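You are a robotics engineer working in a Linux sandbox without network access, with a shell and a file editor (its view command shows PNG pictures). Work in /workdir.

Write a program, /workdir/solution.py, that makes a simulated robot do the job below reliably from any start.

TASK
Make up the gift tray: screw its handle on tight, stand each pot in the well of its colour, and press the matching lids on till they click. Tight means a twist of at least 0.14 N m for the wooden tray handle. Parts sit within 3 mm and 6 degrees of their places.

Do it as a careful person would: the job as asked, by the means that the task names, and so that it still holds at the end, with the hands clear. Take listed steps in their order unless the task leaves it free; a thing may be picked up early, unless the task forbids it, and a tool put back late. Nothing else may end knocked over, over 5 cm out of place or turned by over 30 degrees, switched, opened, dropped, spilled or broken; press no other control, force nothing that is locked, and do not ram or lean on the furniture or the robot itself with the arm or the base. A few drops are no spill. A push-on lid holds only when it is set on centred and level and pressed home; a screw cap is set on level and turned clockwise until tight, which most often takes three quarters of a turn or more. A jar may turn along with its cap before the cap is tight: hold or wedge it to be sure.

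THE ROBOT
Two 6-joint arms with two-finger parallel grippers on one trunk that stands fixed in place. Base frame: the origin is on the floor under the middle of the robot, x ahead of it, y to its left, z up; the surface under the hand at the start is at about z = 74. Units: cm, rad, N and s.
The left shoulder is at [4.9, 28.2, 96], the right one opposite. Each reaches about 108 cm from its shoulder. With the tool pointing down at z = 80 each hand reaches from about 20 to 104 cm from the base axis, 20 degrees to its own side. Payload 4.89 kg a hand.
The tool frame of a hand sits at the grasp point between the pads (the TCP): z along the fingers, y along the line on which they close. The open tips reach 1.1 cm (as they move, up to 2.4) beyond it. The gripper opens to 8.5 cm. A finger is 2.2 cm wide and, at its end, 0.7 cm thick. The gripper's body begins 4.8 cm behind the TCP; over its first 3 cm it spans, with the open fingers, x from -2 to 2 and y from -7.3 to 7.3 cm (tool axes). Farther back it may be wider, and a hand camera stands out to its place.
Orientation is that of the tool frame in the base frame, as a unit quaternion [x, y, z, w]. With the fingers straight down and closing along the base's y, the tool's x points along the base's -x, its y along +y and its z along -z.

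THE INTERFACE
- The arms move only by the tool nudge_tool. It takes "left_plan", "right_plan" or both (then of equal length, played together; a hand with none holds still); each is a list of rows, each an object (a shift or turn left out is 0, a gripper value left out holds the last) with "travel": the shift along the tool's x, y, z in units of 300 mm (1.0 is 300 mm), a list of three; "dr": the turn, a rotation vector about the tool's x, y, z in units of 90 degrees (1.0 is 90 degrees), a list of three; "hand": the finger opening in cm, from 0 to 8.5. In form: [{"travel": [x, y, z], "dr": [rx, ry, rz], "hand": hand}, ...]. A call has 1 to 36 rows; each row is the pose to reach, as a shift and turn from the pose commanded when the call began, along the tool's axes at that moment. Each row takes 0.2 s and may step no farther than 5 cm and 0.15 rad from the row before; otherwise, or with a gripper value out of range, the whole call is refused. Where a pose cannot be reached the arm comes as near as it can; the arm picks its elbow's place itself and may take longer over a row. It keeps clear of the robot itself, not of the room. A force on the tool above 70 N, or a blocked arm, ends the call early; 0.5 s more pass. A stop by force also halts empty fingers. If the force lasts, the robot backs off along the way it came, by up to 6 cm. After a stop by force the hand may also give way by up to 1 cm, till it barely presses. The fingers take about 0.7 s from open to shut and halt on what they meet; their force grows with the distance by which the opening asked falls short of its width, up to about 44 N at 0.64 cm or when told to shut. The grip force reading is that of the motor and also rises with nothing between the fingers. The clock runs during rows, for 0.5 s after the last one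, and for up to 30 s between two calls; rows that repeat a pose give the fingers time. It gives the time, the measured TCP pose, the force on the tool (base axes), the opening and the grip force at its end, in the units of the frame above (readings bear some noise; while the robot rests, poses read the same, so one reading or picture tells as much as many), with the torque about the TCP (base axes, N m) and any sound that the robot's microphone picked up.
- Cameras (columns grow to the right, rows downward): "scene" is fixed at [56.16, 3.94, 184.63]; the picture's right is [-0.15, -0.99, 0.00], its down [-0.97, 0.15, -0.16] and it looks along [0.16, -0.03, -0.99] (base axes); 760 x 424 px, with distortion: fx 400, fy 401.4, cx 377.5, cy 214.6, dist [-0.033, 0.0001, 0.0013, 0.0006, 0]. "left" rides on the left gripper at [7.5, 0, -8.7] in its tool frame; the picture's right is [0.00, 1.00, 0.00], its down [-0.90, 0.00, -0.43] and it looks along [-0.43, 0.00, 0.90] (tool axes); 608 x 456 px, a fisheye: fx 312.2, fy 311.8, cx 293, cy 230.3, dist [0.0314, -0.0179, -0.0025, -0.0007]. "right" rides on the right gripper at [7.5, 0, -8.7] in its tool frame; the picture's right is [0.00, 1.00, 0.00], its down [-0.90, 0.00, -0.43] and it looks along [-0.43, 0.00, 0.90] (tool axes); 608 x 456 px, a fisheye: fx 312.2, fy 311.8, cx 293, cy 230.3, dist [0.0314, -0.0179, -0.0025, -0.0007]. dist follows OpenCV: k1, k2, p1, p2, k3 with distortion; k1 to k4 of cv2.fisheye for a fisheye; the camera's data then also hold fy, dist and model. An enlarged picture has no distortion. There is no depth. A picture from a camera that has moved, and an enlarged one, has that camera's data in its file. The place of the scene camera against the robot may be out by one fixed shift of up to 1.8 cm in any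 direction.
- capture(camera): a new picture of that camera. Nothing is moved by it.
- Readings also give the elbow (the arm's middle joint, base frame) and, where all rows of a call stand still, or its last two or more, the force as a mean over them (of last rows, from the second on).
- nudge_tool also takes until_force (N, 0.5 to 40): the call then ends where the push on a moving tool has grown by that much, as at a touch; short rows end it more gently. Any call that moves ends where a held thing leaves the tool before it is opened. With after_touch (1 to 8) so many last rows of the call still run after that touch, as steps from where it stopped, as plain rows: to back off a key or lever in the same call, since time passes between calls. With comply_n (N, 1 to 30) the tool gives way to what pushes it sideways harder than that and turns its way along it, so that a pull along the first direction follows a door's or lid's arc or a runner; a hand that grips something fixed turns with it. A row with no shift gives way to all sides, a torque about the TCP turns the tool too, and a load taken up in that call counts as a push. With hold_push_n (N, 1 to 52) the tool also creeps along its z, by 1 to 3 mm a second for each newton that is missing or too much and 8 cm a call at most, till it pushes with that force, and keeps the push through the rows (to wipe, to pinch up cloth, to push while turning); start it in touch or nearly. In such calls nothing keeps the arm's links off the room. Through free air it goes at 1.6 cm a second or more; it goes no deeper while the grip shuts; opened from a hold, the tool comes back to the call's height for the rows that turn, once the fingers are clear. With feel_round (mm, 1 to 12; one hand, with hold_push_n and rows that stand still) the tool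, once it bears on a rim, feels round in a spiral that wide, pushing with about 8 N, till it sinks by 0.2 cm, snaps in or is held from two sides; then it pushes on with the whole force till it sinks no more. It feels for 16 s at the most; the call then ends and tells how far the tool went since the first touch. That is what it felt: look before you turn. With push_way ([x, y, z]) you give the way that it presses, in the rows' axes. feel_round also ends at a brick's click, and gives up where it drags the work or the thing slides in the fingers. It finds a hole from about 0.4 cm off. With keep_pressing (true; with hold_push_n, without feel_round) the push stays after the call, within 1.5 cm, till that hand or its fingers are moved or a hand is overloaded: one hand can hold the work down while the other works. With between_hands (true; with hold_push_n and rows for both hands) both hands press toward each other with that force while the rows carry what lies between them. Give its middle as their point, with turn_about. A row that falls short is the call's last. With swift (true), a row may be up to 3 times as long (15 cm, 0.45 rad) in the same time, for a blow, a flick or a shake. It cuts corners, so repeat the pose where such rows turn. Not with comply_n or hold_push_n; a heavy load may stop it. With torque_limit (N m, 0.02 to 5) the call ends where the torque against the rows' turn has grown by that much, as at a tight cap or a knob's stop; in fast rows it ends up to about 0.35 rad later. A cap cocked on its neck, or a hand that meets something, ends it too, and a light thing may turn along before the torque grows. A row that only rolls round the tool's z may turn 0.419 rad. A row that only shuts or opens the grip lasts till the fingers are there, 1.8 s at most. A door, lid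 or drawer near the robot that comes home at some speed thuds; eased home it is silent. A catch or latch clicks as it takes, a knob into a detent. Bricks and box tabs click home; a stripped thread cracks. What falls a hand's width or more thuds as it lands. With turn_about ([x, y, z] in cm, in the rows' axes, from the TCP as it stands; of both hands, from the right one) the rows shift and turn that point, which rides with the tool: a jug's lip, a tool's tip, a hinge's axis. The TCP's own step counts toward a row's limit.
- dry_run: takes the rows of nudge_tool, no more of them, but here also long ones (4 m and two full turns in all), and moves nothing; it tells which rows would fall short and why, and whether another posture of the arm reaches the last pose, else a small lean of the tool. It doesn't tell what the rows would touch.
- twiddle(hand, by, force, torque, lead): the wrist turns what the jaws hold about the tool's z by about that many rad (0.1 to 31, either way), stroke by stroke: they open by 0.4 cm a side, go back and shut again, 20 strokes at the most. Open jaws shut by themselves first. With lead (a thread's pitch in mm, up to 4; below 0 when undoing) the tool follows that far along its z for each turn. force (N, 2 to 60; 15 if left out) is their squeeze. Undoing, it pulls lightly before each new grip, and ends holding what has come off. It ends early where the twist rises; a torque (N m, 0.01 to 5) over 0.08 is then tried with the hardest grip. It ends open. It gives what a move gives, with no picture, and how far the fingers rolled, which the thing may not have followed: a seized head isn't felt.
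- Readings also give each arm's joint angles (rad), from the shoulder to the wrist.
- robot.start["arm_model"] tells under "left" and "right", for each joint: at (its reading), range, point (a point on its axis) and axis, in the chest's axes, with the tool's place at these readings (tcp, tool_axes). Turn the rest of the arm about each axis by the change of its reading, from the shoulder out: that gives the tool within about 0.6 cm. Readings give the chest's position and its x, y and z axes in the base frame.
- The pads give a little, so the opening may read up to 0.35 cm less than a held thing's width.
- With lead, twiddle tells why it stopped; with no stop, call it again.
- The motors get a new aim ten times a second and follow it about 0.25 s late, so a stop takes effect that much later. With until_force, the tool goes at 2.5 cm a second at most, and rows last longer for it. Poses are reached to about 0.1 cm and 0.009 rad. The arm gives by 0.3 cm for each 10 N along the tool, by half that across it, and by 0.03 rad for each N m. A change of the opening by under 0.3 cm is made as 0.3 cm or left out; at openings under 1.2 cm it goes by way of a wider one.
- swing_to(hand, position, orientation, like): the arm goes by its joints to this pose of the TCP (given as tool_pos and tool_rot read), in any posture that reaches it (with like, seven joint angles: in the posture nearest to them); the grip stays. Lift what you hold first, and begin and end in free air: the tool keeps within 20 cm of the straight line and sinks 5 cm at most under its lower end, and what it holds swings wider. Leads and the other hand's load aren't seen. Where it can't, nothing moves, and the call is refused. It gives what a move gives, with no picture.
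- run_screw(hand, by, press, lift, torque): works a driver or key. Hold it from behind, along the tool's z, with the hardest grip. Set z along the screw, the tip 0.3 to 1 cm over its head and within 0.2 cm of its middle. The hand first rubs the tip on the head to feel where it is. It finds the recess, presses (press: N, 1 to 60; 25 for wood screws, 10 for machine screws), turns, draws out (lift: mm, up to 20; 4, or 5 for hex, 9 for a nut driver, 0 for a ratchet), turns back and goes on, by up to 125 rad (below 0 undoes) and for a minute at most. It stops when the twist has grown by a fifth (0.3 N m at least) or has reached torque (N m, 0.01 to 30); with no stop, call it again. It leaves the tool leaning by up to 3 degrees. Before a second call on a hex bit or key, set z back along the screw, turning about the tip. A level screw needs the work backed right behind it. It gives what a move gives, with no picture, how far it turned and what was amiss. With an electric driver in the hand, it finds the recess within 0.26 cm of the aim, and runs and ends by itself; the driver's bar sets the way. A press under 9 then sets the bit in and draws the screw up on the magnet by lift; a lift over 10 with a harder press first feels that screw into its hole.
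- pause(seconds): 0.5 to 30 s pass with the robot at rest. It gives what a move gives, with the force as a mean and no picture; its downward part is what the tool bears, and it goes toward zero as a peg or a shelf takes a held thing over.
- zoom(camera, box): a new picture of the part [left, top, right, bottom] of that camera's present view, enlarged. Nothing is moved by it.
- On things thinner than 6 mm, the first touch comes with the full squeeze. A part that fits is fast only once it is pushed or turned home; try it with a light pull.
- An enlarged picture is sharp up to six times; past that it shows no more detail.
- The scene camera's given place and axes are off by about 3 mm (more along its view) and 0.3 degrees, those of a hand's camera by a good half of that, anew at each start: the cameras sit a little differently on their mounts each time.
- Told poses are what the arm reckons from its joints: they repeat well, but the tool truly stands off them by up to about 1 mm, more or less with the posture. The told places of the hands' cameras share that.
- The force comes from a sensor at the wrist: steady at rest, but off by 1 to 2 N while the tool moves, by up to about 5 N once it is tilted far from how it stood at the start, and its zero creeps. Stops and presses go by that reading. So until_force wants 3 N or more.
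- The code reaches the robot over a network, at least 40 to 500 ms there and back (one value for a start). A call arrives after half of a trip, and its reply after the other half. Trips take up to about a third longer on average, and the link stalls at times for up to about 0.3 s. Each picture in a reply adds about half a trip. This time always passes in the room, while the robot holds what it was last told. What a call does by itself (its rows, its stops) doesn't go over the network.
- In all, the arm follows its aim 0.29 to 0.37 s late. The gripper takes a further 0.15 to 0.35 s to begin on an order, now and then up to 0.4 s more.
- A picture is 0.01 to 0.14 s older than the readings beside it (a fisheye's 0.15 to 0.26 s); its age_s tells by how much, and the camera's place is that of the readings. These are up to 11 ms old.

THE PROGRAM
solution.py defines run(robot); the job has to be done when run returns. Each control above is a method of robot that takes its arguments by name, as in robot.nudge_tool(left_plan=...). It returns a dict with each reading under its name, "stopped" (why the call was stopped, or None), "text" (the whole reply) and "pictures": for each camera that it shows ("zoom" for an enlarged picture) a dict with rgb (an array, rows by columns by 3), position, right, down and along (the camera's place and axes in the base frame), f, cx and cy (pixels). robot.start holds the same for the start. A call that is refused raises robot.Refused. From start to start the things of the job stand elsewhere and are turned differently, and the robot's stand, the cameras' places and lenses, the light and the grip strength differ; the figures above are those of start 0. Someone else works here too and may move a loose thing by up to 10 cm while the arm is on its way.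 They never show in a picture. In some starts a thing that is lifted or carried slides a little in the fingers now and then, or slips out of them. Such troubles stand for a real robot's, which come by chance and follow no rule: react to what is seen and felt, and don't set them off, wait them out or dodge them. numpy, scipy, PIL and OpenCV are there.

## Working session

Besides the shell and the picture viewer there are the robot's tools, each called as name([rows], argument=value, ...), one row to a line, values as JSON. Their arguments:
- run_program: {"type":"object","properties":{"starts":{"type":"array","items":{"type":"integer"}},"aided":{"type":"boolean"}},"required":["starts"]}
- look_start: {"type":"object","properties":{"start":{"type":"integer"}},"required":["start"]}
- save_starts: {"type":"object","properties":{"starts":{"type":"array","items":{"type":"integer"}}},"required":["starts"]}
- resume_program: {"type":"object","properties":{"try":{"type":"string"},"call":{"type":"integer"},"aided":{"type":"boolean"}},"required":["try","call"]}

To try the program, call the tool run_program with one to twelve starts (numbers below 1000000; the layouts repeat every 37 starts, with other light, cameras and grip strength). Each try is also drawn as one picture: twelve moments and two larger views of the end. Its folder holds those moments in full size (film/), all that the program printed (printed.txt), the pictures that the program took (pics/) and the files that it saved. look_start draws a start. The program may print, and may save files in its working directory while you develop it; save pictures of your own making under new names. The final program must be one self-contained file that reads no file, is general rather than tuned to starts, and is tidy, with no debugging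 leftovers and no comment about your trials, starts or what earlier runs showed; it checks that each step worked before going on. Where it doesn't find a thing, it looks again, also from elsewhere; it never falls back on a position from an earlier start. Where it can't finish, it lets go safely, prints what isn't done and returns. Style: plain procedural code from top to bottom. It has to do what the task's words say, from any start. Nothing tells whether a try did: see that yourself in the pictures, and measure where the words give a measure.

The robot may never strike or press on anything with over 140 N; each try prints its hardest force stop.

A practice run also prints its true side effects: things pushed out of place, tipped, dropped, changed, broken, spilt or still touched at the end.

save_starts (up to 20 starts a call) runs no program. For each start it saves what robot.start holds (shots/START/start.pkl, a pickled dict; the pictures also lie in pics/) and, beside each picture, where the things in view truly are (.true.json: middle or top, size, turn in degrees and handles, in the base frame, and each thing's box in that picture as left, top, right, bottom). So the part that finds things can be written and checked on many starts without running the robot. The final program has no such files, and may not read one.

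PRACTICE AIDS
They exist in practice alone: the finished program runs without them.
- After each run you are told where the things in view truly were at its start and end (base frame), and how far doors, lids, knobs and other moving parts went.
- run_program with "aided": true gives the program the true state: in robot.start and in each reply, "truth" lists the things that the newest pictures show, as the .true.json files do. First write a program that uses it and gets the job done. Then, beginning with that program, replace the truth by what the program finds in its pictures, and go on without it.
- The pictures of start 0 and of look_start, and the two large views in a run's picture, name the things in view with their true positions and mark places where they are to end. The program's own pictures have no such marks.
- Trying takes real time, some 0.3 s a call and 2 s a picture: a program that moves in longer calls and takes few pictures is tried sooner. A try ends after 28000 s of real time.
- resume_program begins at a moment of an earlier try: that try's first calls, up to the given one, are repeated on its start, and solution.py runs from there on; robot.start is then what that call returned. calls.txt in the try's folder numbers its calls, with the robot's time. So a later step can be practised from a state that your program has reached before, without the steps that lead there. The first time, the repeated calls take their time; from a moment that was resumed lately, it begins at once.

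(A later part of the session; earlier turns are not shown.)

```bash
cd /workdir && cat src/1_model.py src/2_see.py
```

```text
"""Makes up the gift tray: screws the handle on, stands the pots in their wells, presses the lids on.

Units are cm, rad and N. A pose is a 4 x 4 matrix. The handle, the pots and the lids are round
about their own z, which starts at their foot; the tray's frame lies in the middle of its top.
"""
import itertools
from collections import Counter

import cv2
import numpy as np
from scipy.ndimage import maximum_filter
from scipy.optimize import least_squares, linear_sum_assignment
from scipy.sparse import coo_array
from scipy.sparse.csgraph import dijkstra
from scipy.spatial import cKDTree
from scipy.spatial.transform import Rotation

X, Y, Z = np.eye(3)
ORIGIN = np.zeros(3)
SIDES = {'left': 1, 'right': -1}

# The furniture and the tray.
TABLE_TOP, TABLE_DEPTH, TABLE_WIDTH = 74.0, 64.0, 87.0
CARD_WIDTH, CARD_HEIGHT, CARD_LEAN = 42.0, 24.0, 0.7
TRAY_TOP, TRAY_RADIUS, STUD_TOP = 76.0, 13.2, 78.3
DOT_RING, DOT_RADIUS, WELL_RING = 4.54, 0.95, 8.52

# The colours, in the order of the card, with rough RGB values.
COLOURS = {'purple': (95, 50, 125), 'yellow': (215, 175, 40), 'blue': (45, 90, 175), 'red': (180, 45, 45),
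           'black': (45, 45, 48), 'white': (210, 210, 205), 'orange': (215, 105, 35), 'green': (55, 130, 65)}
PLAIN_TINTS = np.log(np.array(list(COLOURS.values())) + 10)
WOOD = (80, 49, 32)
HANDLE = ('handle', 'wooden')
PARTS = [HANDLE] + [(kind, colour) for kind in ('pot', 'lid') for colour in COLOURS]

# Each kind of part: its radius along its axis, and the height of its foot over the tray's top when seated.
PROFILE = {'handle': np.array([(0, 1.5), (1.6, 1.5), (2.2, 0.88), (3.7, 0.82), (5.15, 0.78), (6.9, 0.98),
                               (7.72, 1.6), (9.4, 1.6), (9.6, 1.5), (9.9, 0.85)]),
           'pot': np.array([(0, 2.1), (4.25, 2.37)]),
           'lid': np.array([(0, 2.73), (1.1, 2.73), (1.22, 2.62)])}
LENGTH = {kind: profile[-1, 0] for kind, profile in PROFILE.items()}
SEAT_HEIGHT = {'handle': 0.0, 'pot': -1.27, 'lid': 2.12}

# The slants of its axis at which each kind lies still, and one from which a lid on its edge drops right side up.
RESTS = {'handle': (1.559, 0), 'pot': (1.51, 0), 'lid': (0, np.pi)}
ON_EDGE = 1.2

# For each kind: its width, the opening that passes round it, and the opening asked to hold it.
WIDTH = {'handle': 3.2, 'pot': 4.6, 'lid': 5.44}
OPENING = {'handle': 4.8, 'pot': 6.0, 'lid': 6.5}
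SQUEEZE = {'handle': 2.4, 'pot': 4.0, 'lid': 4.9}

# The angles to which a held part may swing between the fingers by its own weight.
SWINGS = {'handle': (-0.25, 0, 0.25), 'pot': (0,), 'lid': (0,)}

# How high a load is carried over the table, and how high anything passes over other things.
CARRY_HEIGHT, OVERHEAD = 2.0, 1.2
HOVER = {'handle': 3.6, 'pot': 2.5, 'lid': 2.4}

# The least score at which a part counts as found, from high above and from near by.
FAR_SCORE = {'handle': 0.38, 'pot': 0.3, 'lid': 0.36}
NEAR_SCORE = {'handle': 0.26, 'pot': 0.33, 'lid': 0.46}

state = {}      # the robot, its last reading and its cameras
things = {}     # the pose of the table, the card, the tray and each part that has been found
loads = {}      # for a hand that holds a part: the part and its pose in the tool's frame
seated = set()  # parts that sit in their places
done = set()    # parts that also are tight or have clicked


# ---------------------------------------------------------------- geometry

def shift(vector):
    vector = np.asarray(vector, float)
    pose = np.tile(np.eye(4), vector.shape[:-1] + (1, 1))
    pose[..., :3, 3] = vector
    return pose


def turn(axis, angle=1.0):
    vector = np.multiply.outer(angle, axis)
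    pose = shift(0 * vector)
    pose[..., :3, :3] = Rotation.from_rotvec(vector).as_matrix()
    return pose


def placed(pose, points):
    return points @ pose[..., :3, :3].swapaxes(-1, -2) + pose[..., None, :3, 3]


def place(pose):
    return pose[..., :3, 3]


def rotation_vector(pose):
    return Rotation.from_matrix(pose[..., :3, :3]).as_rotvec()


def slant(pose):
    """The angle between a pose's z and the vertical."""
    return np.arccos(np.clip(pose[2, 2], -1, 1))


def apart(a, b):
    return np.linalg.norm((place(a) - place(b))[..., :2], axis=-1)


def middle_of(kind, pose):
    return place(pose @ shift(LENGTH[kind] / 2 * Z))


def circle(radius, centre=ORIGIN, count=48):
    angles = np.arange(count) * 2 * np.pi / count
    return centre + radius * np.stack([np.cos(angles), np.sin(angles), 0 * angles], -1)


def rings(circles, count):
    """A wire shape: short strokes along level circles, each given by its radius and centre."""
    points = np.array([circle(radius, centre, count) for radius, centre in circles])
    along = np.roll(points, -1, 1) - np.roll(points, 1, 1)
    return np.stack([points, points + along / 100], 2).reshape(-1, 2, 3)


def lines(corners, count):
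    """A wire shape: short strokes along the lines from corner to corner."""
    corners = np.array(corners, float)
    shares = ((np.arange(count) + 0.5) / count)[:, None] + [0, 0.001]
    return np.vstack([a + shares[..., None] * (b - a) for a, b in zip(corners, corners[1:])])


def solid(profile):
    """A solid shape: a stack of circles."""
    heights = np.union1d(profile[:, 0], np.arange(0, profile[-1, 0], 0.15))
    return np.array([circle(np.interp(h, *profile.T), h * Z, 90) for h in heights])


def arcs(*circles):
    """Strokes along circles for a camera that lies toward x, and from which end of the axis each stroke shows.

    Each circle has a height, a radius and a mark for its near and its far half: 1 shows from the top end,
    -1 from the foot end, 0 from both and None never.
    """
    circles = np.array(circles, float)
    strokes = rings([(radius, height * Z) for height, radius in circles[:, :2]], 22)
    marks = np.where(circle(1, count=22)[:, 0] > 0, circles[:, 2:3], circles[:, 3:]).ravel()
    return strokes[np.isfinite(marks)], marks[np.isfinite(marks)]


def sketch(kind, *circles):
    """These arcs together with the two flanks of a part."""
    strokes, marks = arcs(*circles)
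    heights = np.arange(0.2, LENGTH[kind] - 0.1, 0.4)[:, None] + [0, 0.006]
    radii = np.interp(heights, *PROFILE[kind].T)
    flanks = np.vstack([np.stack([0.14 * radii, side * radii, heights], -1) for side in (0.99, -0.99)])
    return np.vstack([strokes, flanks]), np.append(marks, np.zeros(len(flanks)))


def middle_height(kind, tilts):
    """How high the middle of a slanted part is above its lowest point."""
    heights, radii = PROFILE[kind].T
    outer = np.multiply.outer
    return np.max(outer(np.sin(tilts), radii) + outer(np.cos(tilts), LENGTH[kind] / 2 - heights), -1)


def resting(kind, tilt, yaws=(0,)):
    """The poses of a slanted part that touches the floor with its middle over the origin."""
    return turn(Z, np.array(yaws)) @ shift(middle_height(kind, tilt) * Z) @ turn(Y, tilt) @ shift(-LENGTH[kind] / 2 * Z)


BODY = {kind: solid(profile) for kind, profile in PROFILE.items()}
OUTLINE = {kind: body[[*range(0, len(body) - 4, 8), -1], ::6].reshape(-1, 3) for kind, body in BODY.items()}
DOT_PLACES = circle(DOT_RING, count=8)
DOT = rings([(DOT_RADIUS, ORIGIN)], 40)
DOTS = rings([(DOT_RADIUS, centre) for centre in DOT_PLACES], 20)
WELL_PLACES = circle(WELL_RING, count=8)
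TRAY_NEAR = np.vstack([DOTS, rings([(2.34, centre - 0.15 * Z) for centre in WELL_PLACES], 24)])
TRAY = np.vstack([DOTS[::2], lines(circle(TRAY_RADIUS, count=16)[[*range(1, 16, 2), 1]], 10)])
TABLE = lines([(x, y * TABLE_WIDTH / 2, 0) for x, y in ((40, 1), (0, 1), (0, -1), (40, -1))], 30)
CARD = lines([(0, CARD_WIDTH / 2, 0), (0, -CARD_WIDTH / 2, 0)], 60)
LOOKS = {'handle': BODY['handle'], 'lid': BODY['lid'],
         'pot': rings([(radius, 4.25 * Z) for radius in (1.105, 2.22, 2.37)], 40)}
FAR_LOOKS = dict(LOOKS, pot=rings([(radius, 4.25 * Z) for radius in (1.105, 2.1)], 40))
SKETCH = {'handle': sketch('handle', (0, 1.5, 0, -1), (1.6, 1.5, None, 1), (7.72, 1.6, None, -1), (9.5, 1.55, None, 1)),
          'pot': sketch('pot', (0, 2.1, 0, -1), (1.76, 2.25, 0, None), (3.05, 2.33, 0, None), (4.03, 2.37, 0, None),
                        (4.25, 2.38, 0, 1), (4.25, 2.22, 1, 1), (4.25, 1.105, 1, 1)),
          'lid': sketch('lid', (0.03, 2.72, 0, -1), (1.19, 2.72, 0, 1))}
PAINT = {'handle': arcs((0.8, 0.4, 0, None), (4.5, 0.4, 0, None), (8.5, 0.4, 0, None)),
         'pot': arcs((2, 2.27, 0, None), (2.8, 2.32, 0, None), (4.25, 0.7, 1, 1)),
         'lid': arcs((0.6, 2.2, 0, 0), (0.6, 1.2, 0, None))}
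HOLLOW = arcs((0.2, 2.45, None, 0), (0.45, 2.2, None, 0), (1.1, 2.3, None, 0))
DOWN = turn(Y, np.pi)
SPINS = turn(Z, np.radians(np.arange(0, 360, 4)))

# The ways to put a part on the table, the best first. From each of them it can be taken on to the one before.
COMPASS = np.radians(np.arange(0, 360, 30))
STANCES = {'handle': [resting('handle', RESTS['handle'][0], COMPASS)],
           'pot': [resting('pot', 0), resting('pot', RESTS['pot'][0], COMPASS[5:8])],
           'lid': [resting('lid', 0), resting('lid', ON_EDGE, COMPASS), resting('lid', np.pi)]}


# ---------------------------------------------------------------- pictures

def posed(picture):
    """The picture with its camera's place and axes as one pose."""
    pose = shift(picture['position'])
    pose[:3, :3] = np.transpose([picture['right'], picture['down'], picture['along']])
    return dict(picture, pose=pose)


def project(picture, points):
    x, y, z = np.moveaxis((points - place(picture['pose'])) @ picture['pose'][:3, :3], -1, 0)
    if picture.get('model') == 'fisheye':
        r = np.hypot(x, y) + 1e-9
        angle = np.arctan2(r, z)
        scale = angle * np.polyval([*picture['dist'][::-1], 1], angle ** 2) / r
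        u, v = x * scale, y * scale
    else:
        u, v = x / np.maximum(z, 1e-3), y / np.maximum(z, 1e-3)
        if 'dist' in picture:
            k1, k2, p1, p2, k3 = picture['dist']
            r2 = u * u + v * v
            scale = np.polyval([k3, k2, k1, 1], r2)
            u, v = (u * scale + 2 * p1 * u * v + p2 * (r2 + 2 * u * u),
                    v * scale + 2 * p2 * u * v + p1 * (r2 + 2 * v * v))
    return np.stack([picture['f'] * u + picture['cx'], picture.get('fy', picture['f']) * v + picture['cy']], -1)


def back_project(view, pixels, height):
    """The points at a given height that a pinhole picture shows at these pixels."""
    flat = (pixels - np.array([view['cx'], view['cy']])) / view['f']
    rays = flat @ view['pose'][:3, :2].T + view['pose'][:3, 2]
    return place(view['pose']) + rays * (height - view['pose'][2, 3]) / rays[..., 2:]


def sample(image, pixels):
    pixels = np.asarray(pixels, np.float32)
    return cv2.remap(image, pixels[..., 0], pixels[..., 1], cv2.INTER_LINEAR)


def pixels_per_cm(picture, pose):
    return picture['f'] / np.linalg.norm(place(pose) - place(picture['pose']))


def shadow(picture, body, pose):
    """The mask of the pixels that a solid covers."""
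    mask = np.zeros(picture['rgb'].shape[:2], np.uint8)
    pixels = np.round(np.clip(project(picture, placed(pose, body)), -5000, 5000) * 8).astype(np.int32)
    for low, high in zip(pixels, pixels[1:]):
        cv2.fillConvexPoly(mask, cv2.convexHull(np.vstack([low, high])), 1, shift=3)
    return mask


def contour(picture, shape, pose):
    """The points of a shape that show as edges, and the direction across each edge in the picture."""
    pixels = project(picture, placed(pose, shape))
    if shape.shape[1] == 2:
        points, normals = shape[:, 0], (pixels[:, 1] - pixels[:, 0])[:, ::-1] * [1, -1]
    else:
        soft = cv2.GaussianBlur(shadow(picture, shape, pose).astype(np.float32), (0, 0), 2)
        normals = np.stack([sample(cv2.Sobel(soft, -1, *d), pixels) for d in ((1, 0), (0, 1))], -1)
        depth = sample(soft, pixels)
        rim = np.argwhere((depth < 0.72) & (np.linalg.norm(normals, axis=-1) > 0.5))
        rim = rim[np.argsort(depth[tuple(rim.T)])]
        cells = pixels[tuple(rim.T)] // max(3, 0.2 * pixels_per_cm(picture, pose))
        keep = tuple(rim[np.unique(cells, axis=0, return_index=True)[1]].T)
        points, normals = shape[keep], normals[keep]
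    return points, (normals / np.linalg.norm(normals, axis=1, keepdims=True)).astype(np.float32)


def slopes(picture, blur):
    """The change of each colour along the rows and the columns, as a share of the brightness round about."""
    image = picture['rgb'].astype(np.float32)
    smooth, around = cv2.GaussianBlur(image, (0, 0), blur), cv2.blur(image, (int(blur * 12) | 1,) * 2) + 25
    return [cv2.Sobel(smooth, -1, *d, scale=blur * 2.5 / 8) / around for d in ((1, 0), (0, 1))]


def edge_score(gx, gy, nx, ny):
    """Near 1 where the colour changes along the normal, near 0 where it is even, else below 0."""
    across = np.linalg.norm(gx * nx + gy * ny, axis=-1)
    along = np.linalg.norm(gy * nx - gx * ny, axis=-1)
    return (across - along) / (across + along + 0.15)


def match(picture, shape, pose, shifts, turns=(), steps=(0.15, 0.05, 0.015), hidden=None):
    """Fits a shape to the picture's edges, from coarse to fine, and gives its pose and a score.

    shifts and turns list the directions and axes in which it is free, each with its range.
    """
    spans = [span for _, span in [*shifts, *turns]]
    middle = shape.mean((0, 1))
    lever = np.sqrt(np.mean(np.sum((shape - middle) ** 2, -1)))
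    for step in steps:
        points, normals = contour(picture, shape, pose)
        if hidden is not None and len(points):
            free = sample(1 - hidden, project(picture, placed(pose, points))[None])[0] > 0
            points, normals = points[free], normals[free]
        if len(points) < 12:
            return pose, 0.0
        sizes = [step] * len(shifts) + [step / lever] * len(turns)
        grid = np.array(list(itertools.product(*[np.arange(-np.ceil(span / size), np.ceil(span / size) + 1) * size
                                                 for span, size in zip(spans, sizes)])))
        pivot = placed(pose, middle)[0]
        poses = shift(-pivot) @ pose
        for (axis, _), angles in zip(turns, grid.T[len(shifts):]):
            poses = turn(axis, angles) @ poses
        poses = shift(pivot + grid[:, :len(shifts)] @ np.array([way for way, _ in shifts])) @ poses
        gx, gy = slopes(picture, max(1.2, 0.6 * step * pixels_per_cm(picture, pose)))
        scores = []
        for part in np.array_split(poses, len(poses) // 3000 + 1):
            pixels = project(picture, placed(part, points))
            scores.extend(edge_score(sample(gx, pixels), sample(gy, pixels), normals[:, :1], normals[:, 1:]).mean(1))
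        pose, spans = poses[np.argmax(scores)], [1.3 * size for size in sizes]
    return pose, float(np.max(scores))


def level(span):
    return [(X, span), (Y, span)]


# ---------------------------------------------------------------- finding things on the whole table

def merit(picture, points):
    """How well a picture shows these points: best right under its camera, not at all beyond its borders."""
    pixels = project(picture, points)
    inside = np.minimum(pixels, picture['rgb'].shape[1::-1] - pixels - 1).min(-1)
    aside = np.linalg.norm((points - place(picture['pose']))[..., :2], axis=-1)
    return np.clip(inside / 60, 0, 1) ** 2 * np.exp(-(aside / 12) ** 2)


def top_view(pictures, height):
    """Joins pictures into a plan of the level at this height, as if seen from far above."""
    view = posed({'position': [80, 0, height + 1000], 'right': -Y, 'down': -X, 'along': -Z,
                  'f': 8000, 'cx': 520, 'cy': 240})
    ground = back_project(view, np.stack(np.meshgrid(range(1040), range(480)), -1), height)
    total, weights = 0, 1e-30
    for picture in pictures:
        weight = merit(picture, ground)[..., None]
        total, weights = total + weight * sample(picture['rgb'], project(picture, ground)), weights + weight
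    return dict(view, rgb=(total / weights).astype(np.float32))


def search(view, shape, stances):
    """The places in a plan where a shape that stands in any of these ways fits, the best first."""
    gx, gy = slopes(view, 1.5)
    edges = [edge_score(gx, gy, float(np.cos(a)), float(np.sin(a))) for a in np.arange(16) * np.pi / 16]
    maps, middles = [], []
    for stance in stances:
        points, normals = contour(view, shape, shift(80 * X) @ stance)
        points = placed(stance, points)
        offsets = np.round(project(view, points) - project(view, points.mean(0))).astype(int)
        bins = np.round(np.arctan2(normals[:, 1], normals[:, 0]) / np.pi * 16).astype(int) % 16
        maps.append(sum(np.roll(edges[k], -offset[::-1], (0, 1)) for k, offset in zip(bins, offsets)) / len(points))
        middles.append(points.mean(0))
    best = np.max(maps, 0)
    peaks = np.argwhere(best == maximum_filter(best, 25))
    for row, column in peaks[np.argsort(-best[tuple(peaks.T)])]:
        k = np.argmax([scores[row, column] for scores in maps])
        yield shift(back_project(view, np.array([column, row]), middles[k][2]) - middles[k]) @ stances[k]


def room_on_table(points):
    """How far these points lie inside the table's edges and clear of the card."""
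    x, y, _ = np.moveaxis(points - place(things['table']), -1, 0)
    card = (points - place(things['card'])) @ things['card'][:3, :3]
    return np.min([x, TABLE_DEPTH - x, TABLE_WIDTH / 2 - abs(y),
                   np.maximum(-card[..., 0], abs(card[..., 1]) - CARD_WIDTH / 2)], 0)


def colour_at(picture, pose, centre, radius):
    points = np.array([circle(share * radius, centre, 12) for share in (0.3, 0.7, 1)])
    return np.log(np.median(sample(picture['rgb'], project(picture, placed(pose, points))), (0, 1)) + 10)


def colour_gap(a, b):
    """How unlike two colours are; brightness counts for less than hue."""
    brighter = np.mean(a - b, -1)
    return np.linalg.norm(a - b - brighter[..., None], axis=-1) + 0.4 * abs(brighter)


def tint_of(side, colour):
    """How a colour looks to a hand's camera."""
    dots = state['tints'][side]
    if colour in COLOURS:
        return dots[state['wells'][colour]]
    return np.log(np.array(WOOD) + 10) + dots.mean(0) - PLAIN_TINTS.mean(0)


def find_tray(pictures):
    """Finds the tray and, once the colours of its dots are known, which way round it lies."""
    view = top_view(pictures, TRAY_TOP)
    stances = shift(TRAY_TOP * Z) @ turn(Z, np.radians(np.arange(0, 45, 3)))
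    pose, score = match(view, TRAY, next(search(view, TRAY, stances)), level(0.4), [(Z, 0.05)])
    if score < 0.2:
        raise RuntimeError('the tray is not to be seen')
    dots = np.array([colour_at(view, pose, centre, 0.6) for centre in DOT_PLACES])
    misfits = [sum(colour_gap(np.roll(dots, -k, 0), tints).sum() for tints in state['tints'].values())
               for k in range(8)]
    set_tray(pose @ turn(Z, np.argmin(misfits) * np.pi / 4))


def set_tray(pose):
    for part in seated:
        things[part] = pose @ np.linalg.inv(things['tray']) @ things[part]
    things['tray'] = pose


def seat(part):
    kind, colour = part
    centre = ORIGIN if kind == 'handle' else WELL_PLACES[state['wells'][colour]]
    return things['tray'] @ shift(centre + SEAT_HEIGHT[kind] * Z)


def find_furniture(pictures):
    view = top_view(pictures, TABLE_TOP)
    x, y, _ = place(things['tray'])
    table, _ = match(view, TABLE, shift([x - 22, y, TABLE_TOP]), [(X, 14), (Y, 22)], [(Z, 0.03)], (0.5, 0.15))
    card, _ = match(view, CARD, table @ shift(42 * X), level(7), [(Z, 0.15)], (0.3, 0.1))
    things.update(table=table, card=card)


def is_vacant(point):
    """Whether a point lies over the table, beside the tray and away from the parts that are known."""
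    known = [middle_of(part[0], things[part]) for part in PARTS if part in things]
    return (room_on_table(point) > 0 and apart(shift(point), things['tray']) > TRAY_RADIUS
            and apart(shift(point), shift([ORIGIN, *known])).min() > 3.5)


def find_parts(pictures, kind):
    """Finds the loose parts of one kind and tells them apart by colour. Gives those of which it is sure."""
    sought = [part for part in PARTS if part[0] == kind and part not in things]
    if not sought:
        return set()
    shape, lying = FAR_LOOKS[kind], kind == 'handle'
    stances = resting(kind, RESTS[kind][0], np.arange(48) * np.pi / 24) if lying else resting(kind, 0)
    stances = shift(TABLE_TOP * Z) @ stances
    view = top_view(pictures, placed(stances[0], shape)[..., 2].mean())
    spots = (pose for pose in search(view, shape, stances) if is_vacant(middle_of(kind, pose)))
    found = []
    for pose in itertools.islice(spots, len(sought) + 4):
        picture = max(pictures, key=lambda picture: merit(picture, middle_of(kind, pose)))
        pose, score = match(picture, shape, pose, level(0.6), [(Z, 0.08)] * lying, (0.15, 0.05))
        seen = colour_at(picture, pose, LENGTH[kind] * Z, 0.7)
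        found.append((pose, [score - 0.5 * (not lying) * colour_gap(seen, tint_of(picture['side'], colour))
                             for _, colour in sought]))
    scores = np.transpose([scores for _, scores in found])
    pairs = list(zip(*linear_sum_assignment(-scores)))
    things.update({sought[i]: found[j][0] for i, j in pairs})
    return {sought[i] for i, j in pairs if scores[i, j] > FAR_SCORE[kind]}


# ---------------------------------------------------------------- finding one part, however it lies

def facing(picture, kind, middles, axes):
    """The poses of a part with these middles and axes and its x toward the camera, and how far its top faces that."""
    toward = place(picture['pose']) - middles
    across = np.cross(axes, toward)
    across /= np.linalg.norm(across, axis=-1, keepdims=True)
    poses = shift(middles - axes * LENGTH[kind] / 2)
    poses[..., :3, :3] = np.stack([np.cross(across, axes), across, axes], -1)
    return poses, np.sum(toward * axes, -1, keepdims=True) / np.linalg.norm(toward, axis=-1, keepdims=True)


def stroke_scores(picture, gradients, drawing, poses, above):
    """How well the strokes that show lie on the picture's edges, for each pose."""
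    strokes, marks = drawing
    starts, ends = [project(picture, placed(poses, strokes[:, k])).astype(np.float32) for k in (0, 1)]
    lengths = np.linalg.norm(ends - starts, axis=-1) + 1e-9
    dx, dy = np.moveaxis((ends - starts) / lengths[..., None], -1, 0)[..., None]
    scores = edge_score(*[sample(gradient, starts) for gradient in gradients], dy, -dx)
    return np.average(scores, 1, lengths * np.clip((marks == 0) + 2 * marks * above, 0, 1))


def likeness(picture, tint, kind, middles, axes, step):
    """How well each guess at a part's middle and axis agrees with a picture's edges and with the part's colour."""
    blur = max(1.2, 0.6 * step * pixels_per_cm(picture, shift(middles.mean(0))))
    gradients = slopes(picture, blur)
    colours = np.log(cv2.GaussianBlur(picture['rgb'].astype(np.float32), (0, 0), 2) + 10)
    paint = cv2.GaussianBlur(np.exp(-(colour_gap(colours, tint) / 0.4) ** 2), (0, 0), blur)
    spots, marks = PAINT[kind]
    scores = []
    for batch in np.array_split(np.arange(len(axes)), len(axes) // 2000 + 1):
        poses, above = facing(picture, kind, middles[batch], axes[batch])
        painted = np.average(sample(paint, project(picture, placed(poses, spots[:, 0]))), 1, marks * above >= 0)
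        scores.extend(stroke_scores(picture, gradients, SKETCH[kind], poses, above) * np.minimum(0.3 + 2 * painted, 1))
    return np.array(scores)


def guesses(kind, point, count=70000):
    """Middles and axes of a part that lies or leans anywhere round a point."""
    random = state['random']
    tilts = np.where(random.random(count) < 0.4, np.arccos(random.uniform(-1, 1, count)),
                     random.choice(RESTS[kind], count, p=(0.85, 0.15)))
    middles = point + random.uniform(-11, 11, (count, 3))
    by_tray = apart(shift(middles), things['tray']) < TRAY_RADIUS + 1
    floors = TABLE_TOP + by_tray * random.uniform(0, 5 if kind == 'lid' else 2.3, count)
    middles[:, 2] = floors + middle_height(kind, tilts)
    return middles, (turn(Z, random.uniform(0, 2 * np.pi, count)) @ turn(Y, tilts))[:, :3, 2]


def settled(kind, middle, axis):
    """The pose of a part; where it is about at rest on the table or the tray, exactly that."""
    tilt, yaw = np.arccos(axis[2]), np.arctan2(axis[1], axis[0])
    for floor, rest in itertools.product((TABLE_TOP, TRAY_TOP), RESTS[kind]):
        pose = shift([*middle[:2], floor]) @ resting(kind, rest, [yaw])[0]
        if abs(tilt - rest) < 0.12 and abs(middle_of(kind, pose)[2] - middle[2]) < 0.3:
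            return pose
    return shift(middle) @ turn(Z, yaw) @ turn(Y, tilt) @ shift(-LENGTH[kind] / 2 * Z)


def shows_hollow(picture, middle, axis):
    """Above 0 where the picture speaks for a lid's open side facing along this axis, below 0 for the other way."""
    above = facing(picture, 'lid', middle, axis)[1][0]
    seen_face = facing(picture, 'lid', middle[None], np.sign(above) * axis[None])
    return above * (stroke_scores(picture, slopes(picture, 1.2), HOLLOW, *seen_face)[0] - 0.18)


def fit_anyhow(pictures, tint, kind, point):
    """The pose and the score of a part in several pictures. The best of many guesses are refined step by step."""
    taken = cKDTree([ORIGIN] + [middle_of(part[0], things[part]) for part in PARTS if part in things])
    middles, axes = [values[None] for values in guesses(kind, point)]
    for step, keep in zip(np.geomspace(0.4, 0.02, 12), np.geomspace(400, 8, 12).astype(int)):
        doubts = (taken.query(middles)[0] < 1.5) + 0.12 * (kind == 'pot') * (axes[..., 2] < -0.5)
        scores = np.mean([likeness(picture, tint, kind, middles.reshape(-1, 3), axes.reshape(-1, 3), step)
                          for picture in pictures], 0).reshape(doubts.shape) - doubts
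        columns = np.argsort(-scores.max(0))[:keep]
        best = scores.argmax(0)[columns], columns
        noise = state['random'].normal(0, 0.6 * step, (2, min(6000 // keep, 200), keep, 3))
        noise[:, 0] = 0
        middles, axes = middles[best] + noise[0], axes[best] + noise[1] / 2.5
        axes /= np.linalg.norm(axes, axis=-1, keepdims=True)
        axes[1::6] *= -1
        middles[..., 2] = np.maximum(middles[..., 2], TABLE_TOP - 0.08 + middle_height(kind, np.arccos(axes[..., 2])))
    middle, axis = middles[0, 0], axes[0, 0]
    if kind == 'lid' and sum(shows_hollow(picture, middle, axis) for picture in pictures) > 0:
        axis = -axis
    return settled(kind, middle, axis), scores.max()
```

```bash
cd /workdir && cat src/3_move.py src/4_look.py
```

```text
# ---------------------------------------------------------------- room and reach

def finger_reach(gap):
    """How far the fingertips stand out beyond the TCP."""
    return np.sqrt(5.715 ** 2 - (gap / 2 - 0.6) ** 2) - 3.32


def hand_points(gap):
    """Points on the outside of the gripper and its camera, in the tool's frame."""
    half, tip = gap / 2, finger_reach(gap)
    finger = [(1.1, half, tip), (1.1, half + 0.7, tip), (0.7, half + 1.3, tip - 0.7)]
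    finger += lines([finger[-1], (1.4, half + 3.3, tip - 4.2),
                     (1.4, min(7.0, 6.1 + 0.14 * gap), -6 - 0.33 * gap)], 6)[:, 0].tolist()
    palm = [(2, y, -4.8) for y in (0, 2, 4)]
    gripper = np.vstack([np.array(finger + palm) * [x, y, 1] for x in (-1, 0, 1) for y in (-1, 1)])
    boxes = list(itertools.product((-5.5, -3.3, 6.3, 8, 9.8), (-2, 0, 2), (-8.3, -11.7)))
    return np.vstack([gripper, boxes, circle(3.8, -10.3 * Z, 12), circle(4.5, -17 * Z, 12), circle(6, -24 * Z, 12)])


def obstacles(cloud, skip):
    """Upright prisms that stand for the tray and the parts near these points: how far off each is, and its top."""
    prisms, cylinders = [], []
    if 'tray' in things:
        sides = circle(1, count=8)[:4] @ things['tray'][:3, :3].T
        outward = abs((cloud - place(things['tray'])) @ sides.T).max(-1)
        prisms.append((outward - TRAY_RADIUS * np.cos(np.pi / 8), TRAY_TOP))
        cylinders.append((place(things['tray']), 1.2, STUD_TOP))
    for part in PARTS:
        if part in things and part not in skip:
            for height, radius in PROFILE[part[0]]:
                centre = placed(things[part], height * Z)[0]
                cylinders.append((centre, radius, centre[2] + radius * np.sin(slant(things[part]))))
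    x, y, _ = np.moveaxis(cloud, -1, 0)
    low, high = cloud.min((0, 1)), cloud.max((0, 1))
    return prisms + [(np.hypot(x - centre[0], y - centre[1]) - radius, top) for centre, radius, top in cylinders
                     if np.all(np.maximum(low - centre, centre - high)[:2] < radius + 4)]


def off_card(cloud):
    """How far these points lie in front of the card's face, beside it and above it."""
    behind, aside, up = np.moveaxis(placed(np.linalg.inv(things['card']), cloud), -1, 0)
    return np.array([0.8 * (up * CARD_LEAN - behind), abs(aside) - CARD_WIDTH / 2, up - CARD_HEIGHT]) - 0.7


def clearances(poses, points, skip=()):
    """For each pose, how near these points come to the table, the card, the tray and each bit of each part."""
    cloud = placed(poses, points)
    gaps = [cloud[..., 2] - TABLE_TOP, off_card(cloud).max(0)]
    gaps += [np.maximum(distance, cloud[..., 2] - top) for distance, top in obstacles(cloud, skip)]
    return np.min(gaps, -1).T


def lift_needed(poses, points, skip, height, margin):
    """By how much each pose has to rise for these points to be that high above the table and to pass over all else."""
    cloud = placed(poses, points)
    lifts = TABLE_TOP + height - cloud[..., 2]
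    if 'card' in things:
        before, beside, above = off_card(cloud) - margin
        lifts = np.maximum(lifts, np.where(beside < 0, np.minimum(-before / (0.8 * CARD_LEAN), -above), -np.inf))
    for distance, top in obstacles(cloud, skip):
        lifts = np.maximum(lifts, np.where(distance < margin, top + OVERHEAD - cloud[..., 2], -np.inf))
    return lifts.max(-1)


def arm_base(side):
    return np.array([6, 42 * SIDES[side], 96])


def posture(side, poses):
    """At these tool poses: the arm's spare reach, its wrist's roll and whether it clears the table and the trunk."""
    mirror = np.array([1, SIDES[side], 1])
    along, across = poses[..., :3, 2] * mirror, poses[..., :3, 0] * mirror
    wrist = (place(poses) - arm_base(side)) * mirror - 24.2 * along
    distance = np.maximum(np.linalg.norm(wrist[..., :2], axis=-1), 13.5)
    heading = np.arctan2(wrist[..., 1], wrist[..., 0]) + np.arcsin(13.4 / distance)
    ahead = turn(Z, heading)[..., :3, :3]
    link = np.cross(ahead[..., 1], along)
    link /= np.linalg.norm(link, axis=-1, keepdims=True)
    end = wrist + 10 * link
    spare = 81.7 - np.hypot(np.sum(end * ahead[..., 0], -1), end[..., 2])
    roll = np.arctan2(np.sum(np.cross(link, across) * along, -1), np.sum(link * across, -1))
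    return spare, roll, (end[..., 2] + arm_base(side)[2] > TABLE_TOP + 11.5) & (heading > -0.72)


def within_reach(side, poses):
    """The poses, drawn toward the arm's base where they lie beyond its reach."""
    for _ in range(3):
        inward = (arm_base(side) - place(poses)) * [1, 1, 0]
        missing = np.maximum(0.4 - posture(side, poses)[0], 0)
        poses = shift(inward * (missing / np.linalg.norm(inward, axis=-1))[..., None]) @ poses
    return poses


def best_pose(side, poses, gap, skip=()):
    """The cost and the index of the tool pose that leaves the most room and reach. An impossible one costs inf."""
    spare, roll, clear = posture(side, poses)
    spare = np.minimum(spare, posture(side, shift(3 * Z) @ poses)[0])
    costs = 2 * np.exp(-np.maximum(spare, 0) / 2) + 0.03 * roll ** 2 + 0.1 * abs(roll - posture(side, tool(side))[1])
    able = clear & (spare > 0.5) & (abs(roll) < 2.75) & (poses[:, 2, 2] < -0.35) & (abs(poses[:, 2, 1]) < 0.13)
    costs[~able] = np.inf
    if able.any():
        room = clearances(poses[able], hand_points(gap), skip)
        costs[able] += np.where(room.min(1) > 0.1, np.exp(-room / 0.6).sum(1), np.inf)
    return costs.min(), costs.argmin()


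# ---------------------------------------------------------------- moving

def act(control, **arguments):
    reply = getattr(state['robot'], control)(**arguments)
    if 'left_tool_pos' in reply:
        state['reading'] = reply
    if 'snap' in str(reply.get('heard')) and state['part'][0] == 'lid':
        seated.add(state['part'])
        done.add(state['part'])
    return reply


def tool(side):
    position, quaternion = state['reading'][side + '_tool_pos'], state['reading'][side + '_tool_rot']
    return shift(position + state['offset'][side]) @ turn(Rotation.from_quat(quaternion).as_rotvec())


def finger_gap(side):
    return state['reading'][side + '_finger_gap']


def set_fingers(side, gap):
    act('nudge_tool', **{side + '_plan': [{'hand': gap}] * 3})
    state['asked'][side] = gap


def holds(side, kind):
    return state['asked'][side] + 0.15 < finger_gap(side) < WIDTH[kind] + 0.3


def unload(side):
    part, held = loads.pop(side)
    things[part] = tool(side) @ held
    return part


def follow(side, path, touch=None):
    """Moves through these poses. With touch (N) it stops where it meets something, and tells whether it did."""
    poses = [tool(side)]
    for goal in path:
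        start = poses[-1]
        way, twist = place(goal) - place(start), rotation_vector(np.linalg.inv(start) @ goal)
        count = np.ceil(max(np.linalg.norm(way) / (1.6 if side in loads else 4), np.linalg.norm(twist) / 0.125, 1))
        poses += [shift(share * way) @ start @ turn(twist, share) for share in np.arange(1, count + 1) / count]
    poses = within_reach(side, np.array(poses[1:]))
    for leg in np.split(poses, range(22, len(poses), 22)):
        plan = [{'travel': (place(row) / 30).tolist(), 'dr': (rotation_vector(row) / (np.pi / 2)).tolist()}
                for row in np.linalg.inv(tool(side)) @ leg]
        reply = act('nudge_tool', **{side + '_plan': plan}, **({'until_force': touch} if touch else {}))
        if side in loads and not holds(side, loads[side][0][0]):
            raise RuntimeError('the %s %s slipped out of the fingers' % unload(side)[::-1])
        if reply['stopped'] and touch:
            return True
        if reply['stopped']:
            raise RuntimeError('the %s arm was stopped: %s' % (side, reply['stopped']))
        if 'out of reach' in reply['text'] and np.linalg.norm(place(leg[-1]) - place(tool(side))) > 0.5:
            raise RuntimeError('the %s arm fell short' % side)
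    return False


def blend(start, goal, laps, stations):
    """A pose for each station: an x, a y and a share of the way, by which the height, the yaw and the lean change."""
    ends = []
    for pose in (start, goal):
        quaternion = Rotation.from_matrix((pose @ DOWN)[:3, :3]).as_quat()
        yaw = 2 * np.arctan2(quaternion[2], quaternion[3])
        ends.append(np.array([pose[2, 3], *rotation_vector(turn(Z, -yaw) @ pose @ DOWN), yaw]))
    change = ends[1] - ends[0]
    change[4] = (change[4] + np.pi) % (2 * np.pi) - np.pi + 2 * np.pi * laps
    values = ends[0] + stations[:, 2:] * change
    return shift(np.hstack([stations[:, :2], values[:, :1]])) @ turn(Z, values[:, 4]) @ turn(values[:, 1:4]) @ DOWN


def way_round(side, goal, laps, points):
    """Stations of a way on which a load stays low over the bare table for as long as it can."""
    part, held = loads[side]
    ends = place(np.array([tool(side), goal]))[:, :2]
    (x0, y0), (x1, y1) = ends.min(0) - 16, ends.max(0) + 16
    spots = np.vstack([ends, np.mgrid[x0:x1:1.5, y0:y1:1.5].reshape(2, -1).T])
    far = np.linalg.norm(spots[:, None] - ends, axis=-1)
    stations = np.column_stack([spots, far[:, 0] / (far.sum(1) + 1e-6)])
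    stations[1, 2] = 1
    poses = blend(tool(side), goal, laps, stations)
    lifts = lift_needed(poses, points, [part], CARRY_HEIGHT, np.minimum(0.5 + far.min(1, keepdims=True) / 4, 1.7))
    excess = placed(poses, points)[..., 2].min(1) + lifts - TABLE_TOP - CARRY_HEIGHT
    spare, roll, clear = posture(side, shift(np.outer(lifts, Z)) @ poses)
    costs = (1 + 6 * (excess > 0.1) + 2 * excess + 3 * np.maximum(4 - room_on_table(place(poses @ held)), 0)
             + 100 * ((spare < 0.5) | (abs(roll) > 2.85) | ~clear))
    a, b = cKDTree(spots).query_pairs(3.5, output_type='ndarray').T
    steps = coo_array(((costs[a] + costs[b]) * (np.linalg.norm(spots[a] - spots[b], axis=1) + 0.01), (a, b)),
                      (len(spots),) * 2)
    onward = dijkstra(steps, directed=False, indices=1, return_predecessors=True)[1]
    way = [0]
    while way[-1] != 1:
        way.append(onward[way[-1]])
    return stations[way]


def travel(side, goal):
    """Goes to the goal, or to a free place right above it. A load is carried low, so that it cannot fall far."""
    points, skip, height, pace = hand_points(finger_gap(side)), [], 7, 3
    if side in loads:
        part, held = loads[side]
        points = np.vstack([points, *placed(turn(Y, SWINGS[part[0]]) @ held, OUTLINE[part[0]])])
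        skip, height, pace = [part], CARRY_HEIGHT, 1.3
    start = tool(side)
    for laps in (0, 1, -1):
        stations = np.array([[*place(start)[:2], 0], [*place(goal)[:2], 1]])
        marks = blend(start, goal, laps, np.linspace(*stations, 30))
        swing = np.linalg.norm(rotation_vector(np.linalg.inv(marks[:-1]) @ marks[1:]), axis=1).sum()
        if side in loads and apart(start, goal) > 3:
            stations = way_round(side, goal, laps, points)
        rows = np.linalg.norm(np.diff(stations, axis=0) * [1 / pace, 1 / pace, swing / 0.115], axis=1) + 1e-3
        rows = np.append(0, np.cumsum(rows))
        even = np.linspace(0, rows[-1], int(rows[-1]) + 2)
        stations = np.transpose([np.interp(even, rows, values) for values in stations.T])
        path = within_reach(side, blend(start, goal, laps, stations))
        roll = posture(side, path)[1]
        if abs(roll[1:]).max() < 2.9 and abs(np.diff(roll)).max() < 1:
            break
    else:
        raise RuntimeError('the %s arm has no clear way' % side)
    margins = np.minimum(0.4 + np.minimum(apart(path, start), apart(path, goal)) / 4, 1.2)
    needed = path[:, 2, 3] + lift_needed(path, points, skip, height, margins[:, None])
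    needed[-1] = max(needed[-1], goal[2, 3])
    end = shift((needed[-1] - path[-1, 2, 3]) * Z) @ path[-1]
    wanted = min(start[2, 3], goal[2, 3]) if side in loads else path[:, 2, 3]
    path[:, 2, 3] = np.maximum(maximum_filter(needed, 3), wanted)
    for leg in (path[:1], path[1:], end[None]):
        if len(leg) > 1 or np.linalg.norm(place(leg[0]) - place(tool(side))) > 0.1:
            follow(side, leg)


def lower(side, goal, beyond, care):
    """Comes straight down on the goal, slowly for the last few cm (care), and on beyond it until it touches.

    Gives the height above the goal at which it touched something, or None.
    """
    start = place(tool(side))[2] - place(goal)[2]
    heights = [*np.arange(start, care, -1.5)[1:], *np.linspace(care, -beyond, int((care + beyond) / 0.2) + 1)]
    if follow(side, shift(np.outer(heights, Z)) @ goal, touch=4):
        return place(tool(side))[2] - place(goal)[2]
    return None


def press(side, force):
    act('nudge_tool', **{side + '_plan': [{}] * 6}, hold_push_n=force, keep_pressing=True,
        push_way=(-tool(side)[2, :3]).tolist())


def park(side):
    goal = shift([36, 46 * SIDES[side], 102]) @ DOWN
    if np.linalg.norm(place(goal) - place(tool(side))) > 2:
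        travel(side, goal)


def other(side):
    return 'left' if side == 'right' else 'right'


# ---------------------------------------------------------------- looking

def corrected(picture):
    """The picture with the pose that its camera truly had."""
    side = picture['side']
    return dict(picture, pose=shift(state['offset'][side]) @ posed(picture)['pose'] @ state['error'][side])


def zoom(side, box):
    return corrected(dict(act('zoom', camera=side, box=[int(v) for v in box])['pictures']['zoom'], side=side))


def look(side, *clouds):
    """An enlarged picture from a hand's camera that shows all these points."""
    lens = state['lens'][side]
    pixels = project(dict(lens, pose=tool(side) @ lens['mount']), np.vstack([c.reshape(-1, 3) for c in clouds]))
    size = np.array(lens['rgb'].shape[1::-1])
    low = np.clip(pixels.min(0) - 35, 0, size - 100)
    high = np.clip(pixels.max(0) + 35, low + 100, size)
    return zoom(side, (*low, *high))


def look_at(side, point, distance, radius, yaw, way, lean):
    """Takes a picture of all that lies round a point, with the hand turned by yaw and leaning one way."""
    outward = point - arm_base(side)
    heading = np.arctan2(outward[1], outward[0])
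    leaning = turn(turn(Z, heading + way)[:3, 1], -lean)
    travel(side, shift(point) @ leaning @ turn(Z, heading + yaw) @ DOWN @ shift([-3, 0, -distance]))
    return look(side, circle(radius, point))


def whole(part, pose=None):
    return placed(things[part] if pose is None else pose, BODY[part[0]])


def overlook():
    """Pictures of the whole table from above, taken at three places with each hand."""
    pictures = []
    for side, outward in SIDES.items():
        set_fingers(side, 8.5)
        for y in (48, 30, 12):
            position = [80, outward * y, 103] + state['random'].uniform(-1.5, 1.5, 3)
            travel(side, shift(position) @ turn(Z, outward * np.pi / 2) @ DOWN)
            pictures += [zoom(side, (left, 0, left + 285, 285)) for left in (40, 260)]
        park(side)
    return pictures


def sight_dots(side, view):
    """Looks at the tray from one side, and gives the picture, the dots' pixels, which were seen and their tints."""
    picture = look_at(side, place(things['tray']), 13, 6.5, *view)
    pose, score = match(picture, DOTS, things['tray'], level(2.8), [(Z, 0.1)], (0.3, 0.1))
    if score < 0.3:
        raise RuntimeError('the tray is not where it was')
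    dots = [match(picture, DOT, pose @ shift(centre), level(0.4), steps=(0.08, 0.02, 0.005)) for centre in DOT_PLACES]
    return (picture, [project(picture, place(dot)) for dot, _ in dots], [score > 0.35 for _, score in dots],
            [colour_at(picture, dot, ORIGIN, 0.6) for dot, _ in dots])


def dot_errors(values, sightings):
    """The misfit of a camera's error (six values) and a tray's shift and turn (four values), in units of its noise."""
    dots = placed(shift(values[6:9]) @ things['tray'] @ turn(Z, values[9]), DOT_PLACES)
    errors = [values[:3] / 0.2, values[3:6] / 0.005]
    for picture, pixels, seen, _ in sightings:
        picture = dict(picture, pose=picture['pose'] @ shift(values[:3]) @ turn(values[3:6]))
        errors.append((project(picture, dots) - pixels)[seen].ravel() / pixels_per_cm(picture, things['tray']) / 0.02)
    return np.concatenate(errors)


def calibrate(side):
    """Finds from views of the tray how a hand's camera truly sits and shows colours, and which well is which."""
    park(other(side))
    sightings = [sight_dots(side, view)
                 for view in ((0, 0, 0), (1.5, 0, 0.45), (2.4, 1.2, 0.3), (-0.8, 0, 0.3), (-2.2, -1.2, 0.3))]
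    fit = least_squares(dot_errors, np.zeros(10), args=[sightings], loss='soft_l1', x_scale='jac')
    if len(fit.fun) < 50 or np.median(abs(fit.fun)) > 1.5:
        raise RuntimeError('the views of the tray do not agree')
    state['error'][side] = shift(fit.x[:3]) @ turn(fit.x[3:6])
    state['offset'][side] = -fit.x[8] * Z
    set_tray(shift([*fit.x[6:8], 0]) @ things['tray'] @ turn(Z, fit.x[9]))
    state['tints'][side] = tints = np.median([tints for *_, tints in sightings], 0)
    wells = linear_sum_assignment(colour_gap((PLAIN_TINTS - PLAIN_TINTS.mean(0))[:, None], tints - tints.mean(0)))[1]
    state['wells'] = dict(zip(COLOURS, wells))


def survey():
    """Finds the tray, the furniture and the loose parts anew, and gives the parts of which it is sure."""
    pictures = overlook()
    state['before'].update(things)
    for part in set(PARTS) - seated:
        things.pop(part, None)
    find_tray(pictures)
    find_furniture(pictures)
    for side in SIDES:
        if side not in state['tints']:
            calibrate(side)
    pictures = [corrected(picture) for picture in pictures]
    return {part for kind in ('pot', 'lid', 'handle') for part in find_parts(pictures, kind)}


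def inspect(part, point):
    """Looks round a point from three sides, and gives the likeliest pose of a part there and its score."""
    side = min(SIDES, key=lambda side: np.linalg.norm(point - arm_base(side)))
    point = np.array([*point[:2], TRAY_TOP])
    park(other(side))
    set_fingers(side, 8.5)
    views = np.array([(0, 0, 0), (1.4, 0.9, 0.4), (-1.4, -0.9, 0.4)]) + state['random'].uniform(-0.3, 0.3) * (X + Y)
    pictures = [look_at(side, point, 18, 10, *view) for view in views]
    return fit_anyhow(pictures, tint_of(side, part[1]), part[0], point)


def find_closely(part):
    """Finds out how a part lies: where it is thought to be, else where it last was, else anywhere on the table."""
    kind = part[0]
    clues = [middle_of(kind, pose) for pose in (things.pop(part, None), state['before'].get(part)) if pose is not None]
    areas = [place(things['table']) + [x, y, 0] for x in (9, 21, 33) for y in np.linspace(-35, 35, 6)]
    areas.sort(key=lambda point: np.linalg.norm(point - (clues[-1] if clues else place(things['tray']))))
    searched = [ORIGIN]
    for point in clues + areas:
        if apart(shift(searched), shift(point)).min() > 5:
            searched.append(point)
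            pose, score = inspect(part, point)
            if score > 0.8 * NEAR_SCORE[kind] and apart(shift(middle_of(kind, pose)), shift(point)) > 4:
                pose, score = inspect(part, middle_of(kind, pose))
            if score > NEAR_SCORE[kind]:
                things[part] = pose
                return
    raise LookupError('the %s %s is nowhere to be seen' % part[::-1])


def hidden_by(picture, poses):
    mask = np.zeros(picture['rgb'].shape[:2], np.uint8)
    for part, pose in poses:
        mask |= shadow(picture, BODY[part[0]], pose)
    return cv2.dilate(mask, np.ones((7, 7), np.uint8))


def in_hand(side):
    return [(loads[side][0], tool(side) @ loads[side][1])] if side in loads else []


def see_tray(side, picture):
    hidden = hidden_by(picture, [(part, things[part]) for part in seated] + in_hand(side))
    pose, score = match(picture, TRAY_NEAR, things['tray'], level(0.9), [(Z, 0.08)], hidden=hidden)
    if score < 0.28:
        raise RuntimeError('the tray is not where it was')
    set_tray(pose)


def see_part(side, picture, part, span):
    """Corrects the place of a part that rests at a known height. It may look a little larger or smaller."""
    kind, pose = part[0], things[part]
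    shape, slanted = LOOKS[kind], np.sin(slant(pose)) > 0.4
    if kind == 'pot' and slant(pose) > 0.4:
        front, above = facing(picture, kind, middle_of(kind, pose), pose[:3, 2])
        strokes, marks = SKETCH[kind]
        shape = placed(np.linalg.inv(pose) @ front, strokes[(marks == 0) | (marks * above > 0.2)])
    sight = placed(pose, shape.mean((0, 1)))[0] - place(picture['pose'])
    fit, score = match(picture, shape, pose, level(span) + [(sight / np.linalg.norm(sight), 0.15)],
                       [(Z, 0.15)] * int(slanted), hidden=hidden_by(picture, in_hand(side)))
    if score < (0.17 if slanted else 0.26):
        raise RuntimeError('the %s %s is not where it was' % part[::-1])
    things[part] = shift(sight / sight[2] * (place(pose) - place(fit))[2]) @ fit


def see_load(side, picture):
    """Corrects the pose of a held part if it has clearly slid or swung between the fingers."""
    part, held = loads[side]
    hand, shape = tool(side), LOOKS[part[0]]
    x, y, z = hand[:3, :3].T
    if part[0] == 'pot':
        squeezed = held[1, :3]
        shape = shape - (1 - (finger_gap(side) + 0.08) / 4.74) * np.multiply.outer(shape @ squeezed, squeezed)
    span, swing = (2.0, 0.55) if part == HANDLE else (1.1, 0.3)
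    sliding = [(x, span), (y, 0.1), (z, span)]
    fits = [match(picture, shape, hand @ held, [(x, 0.05), (y, 0.1)], steps=(0.05, 0.015)),
            match(picture, shape, hand @ held, sliding),
            match(picture, shape, hand @ held, sliding, [(y, swing)])]
    pose, score = fits[np.argmax([score - doubt for (_, score), doubt in zip(fits, (0, 0.09, 0.17))])]
    if score < 0.22:
        raise RuntimeError('the %s %s is not seen between the fingers' % part[::-1])
    loads[side] = part, np.linalg.inv(hand) @ pose
```

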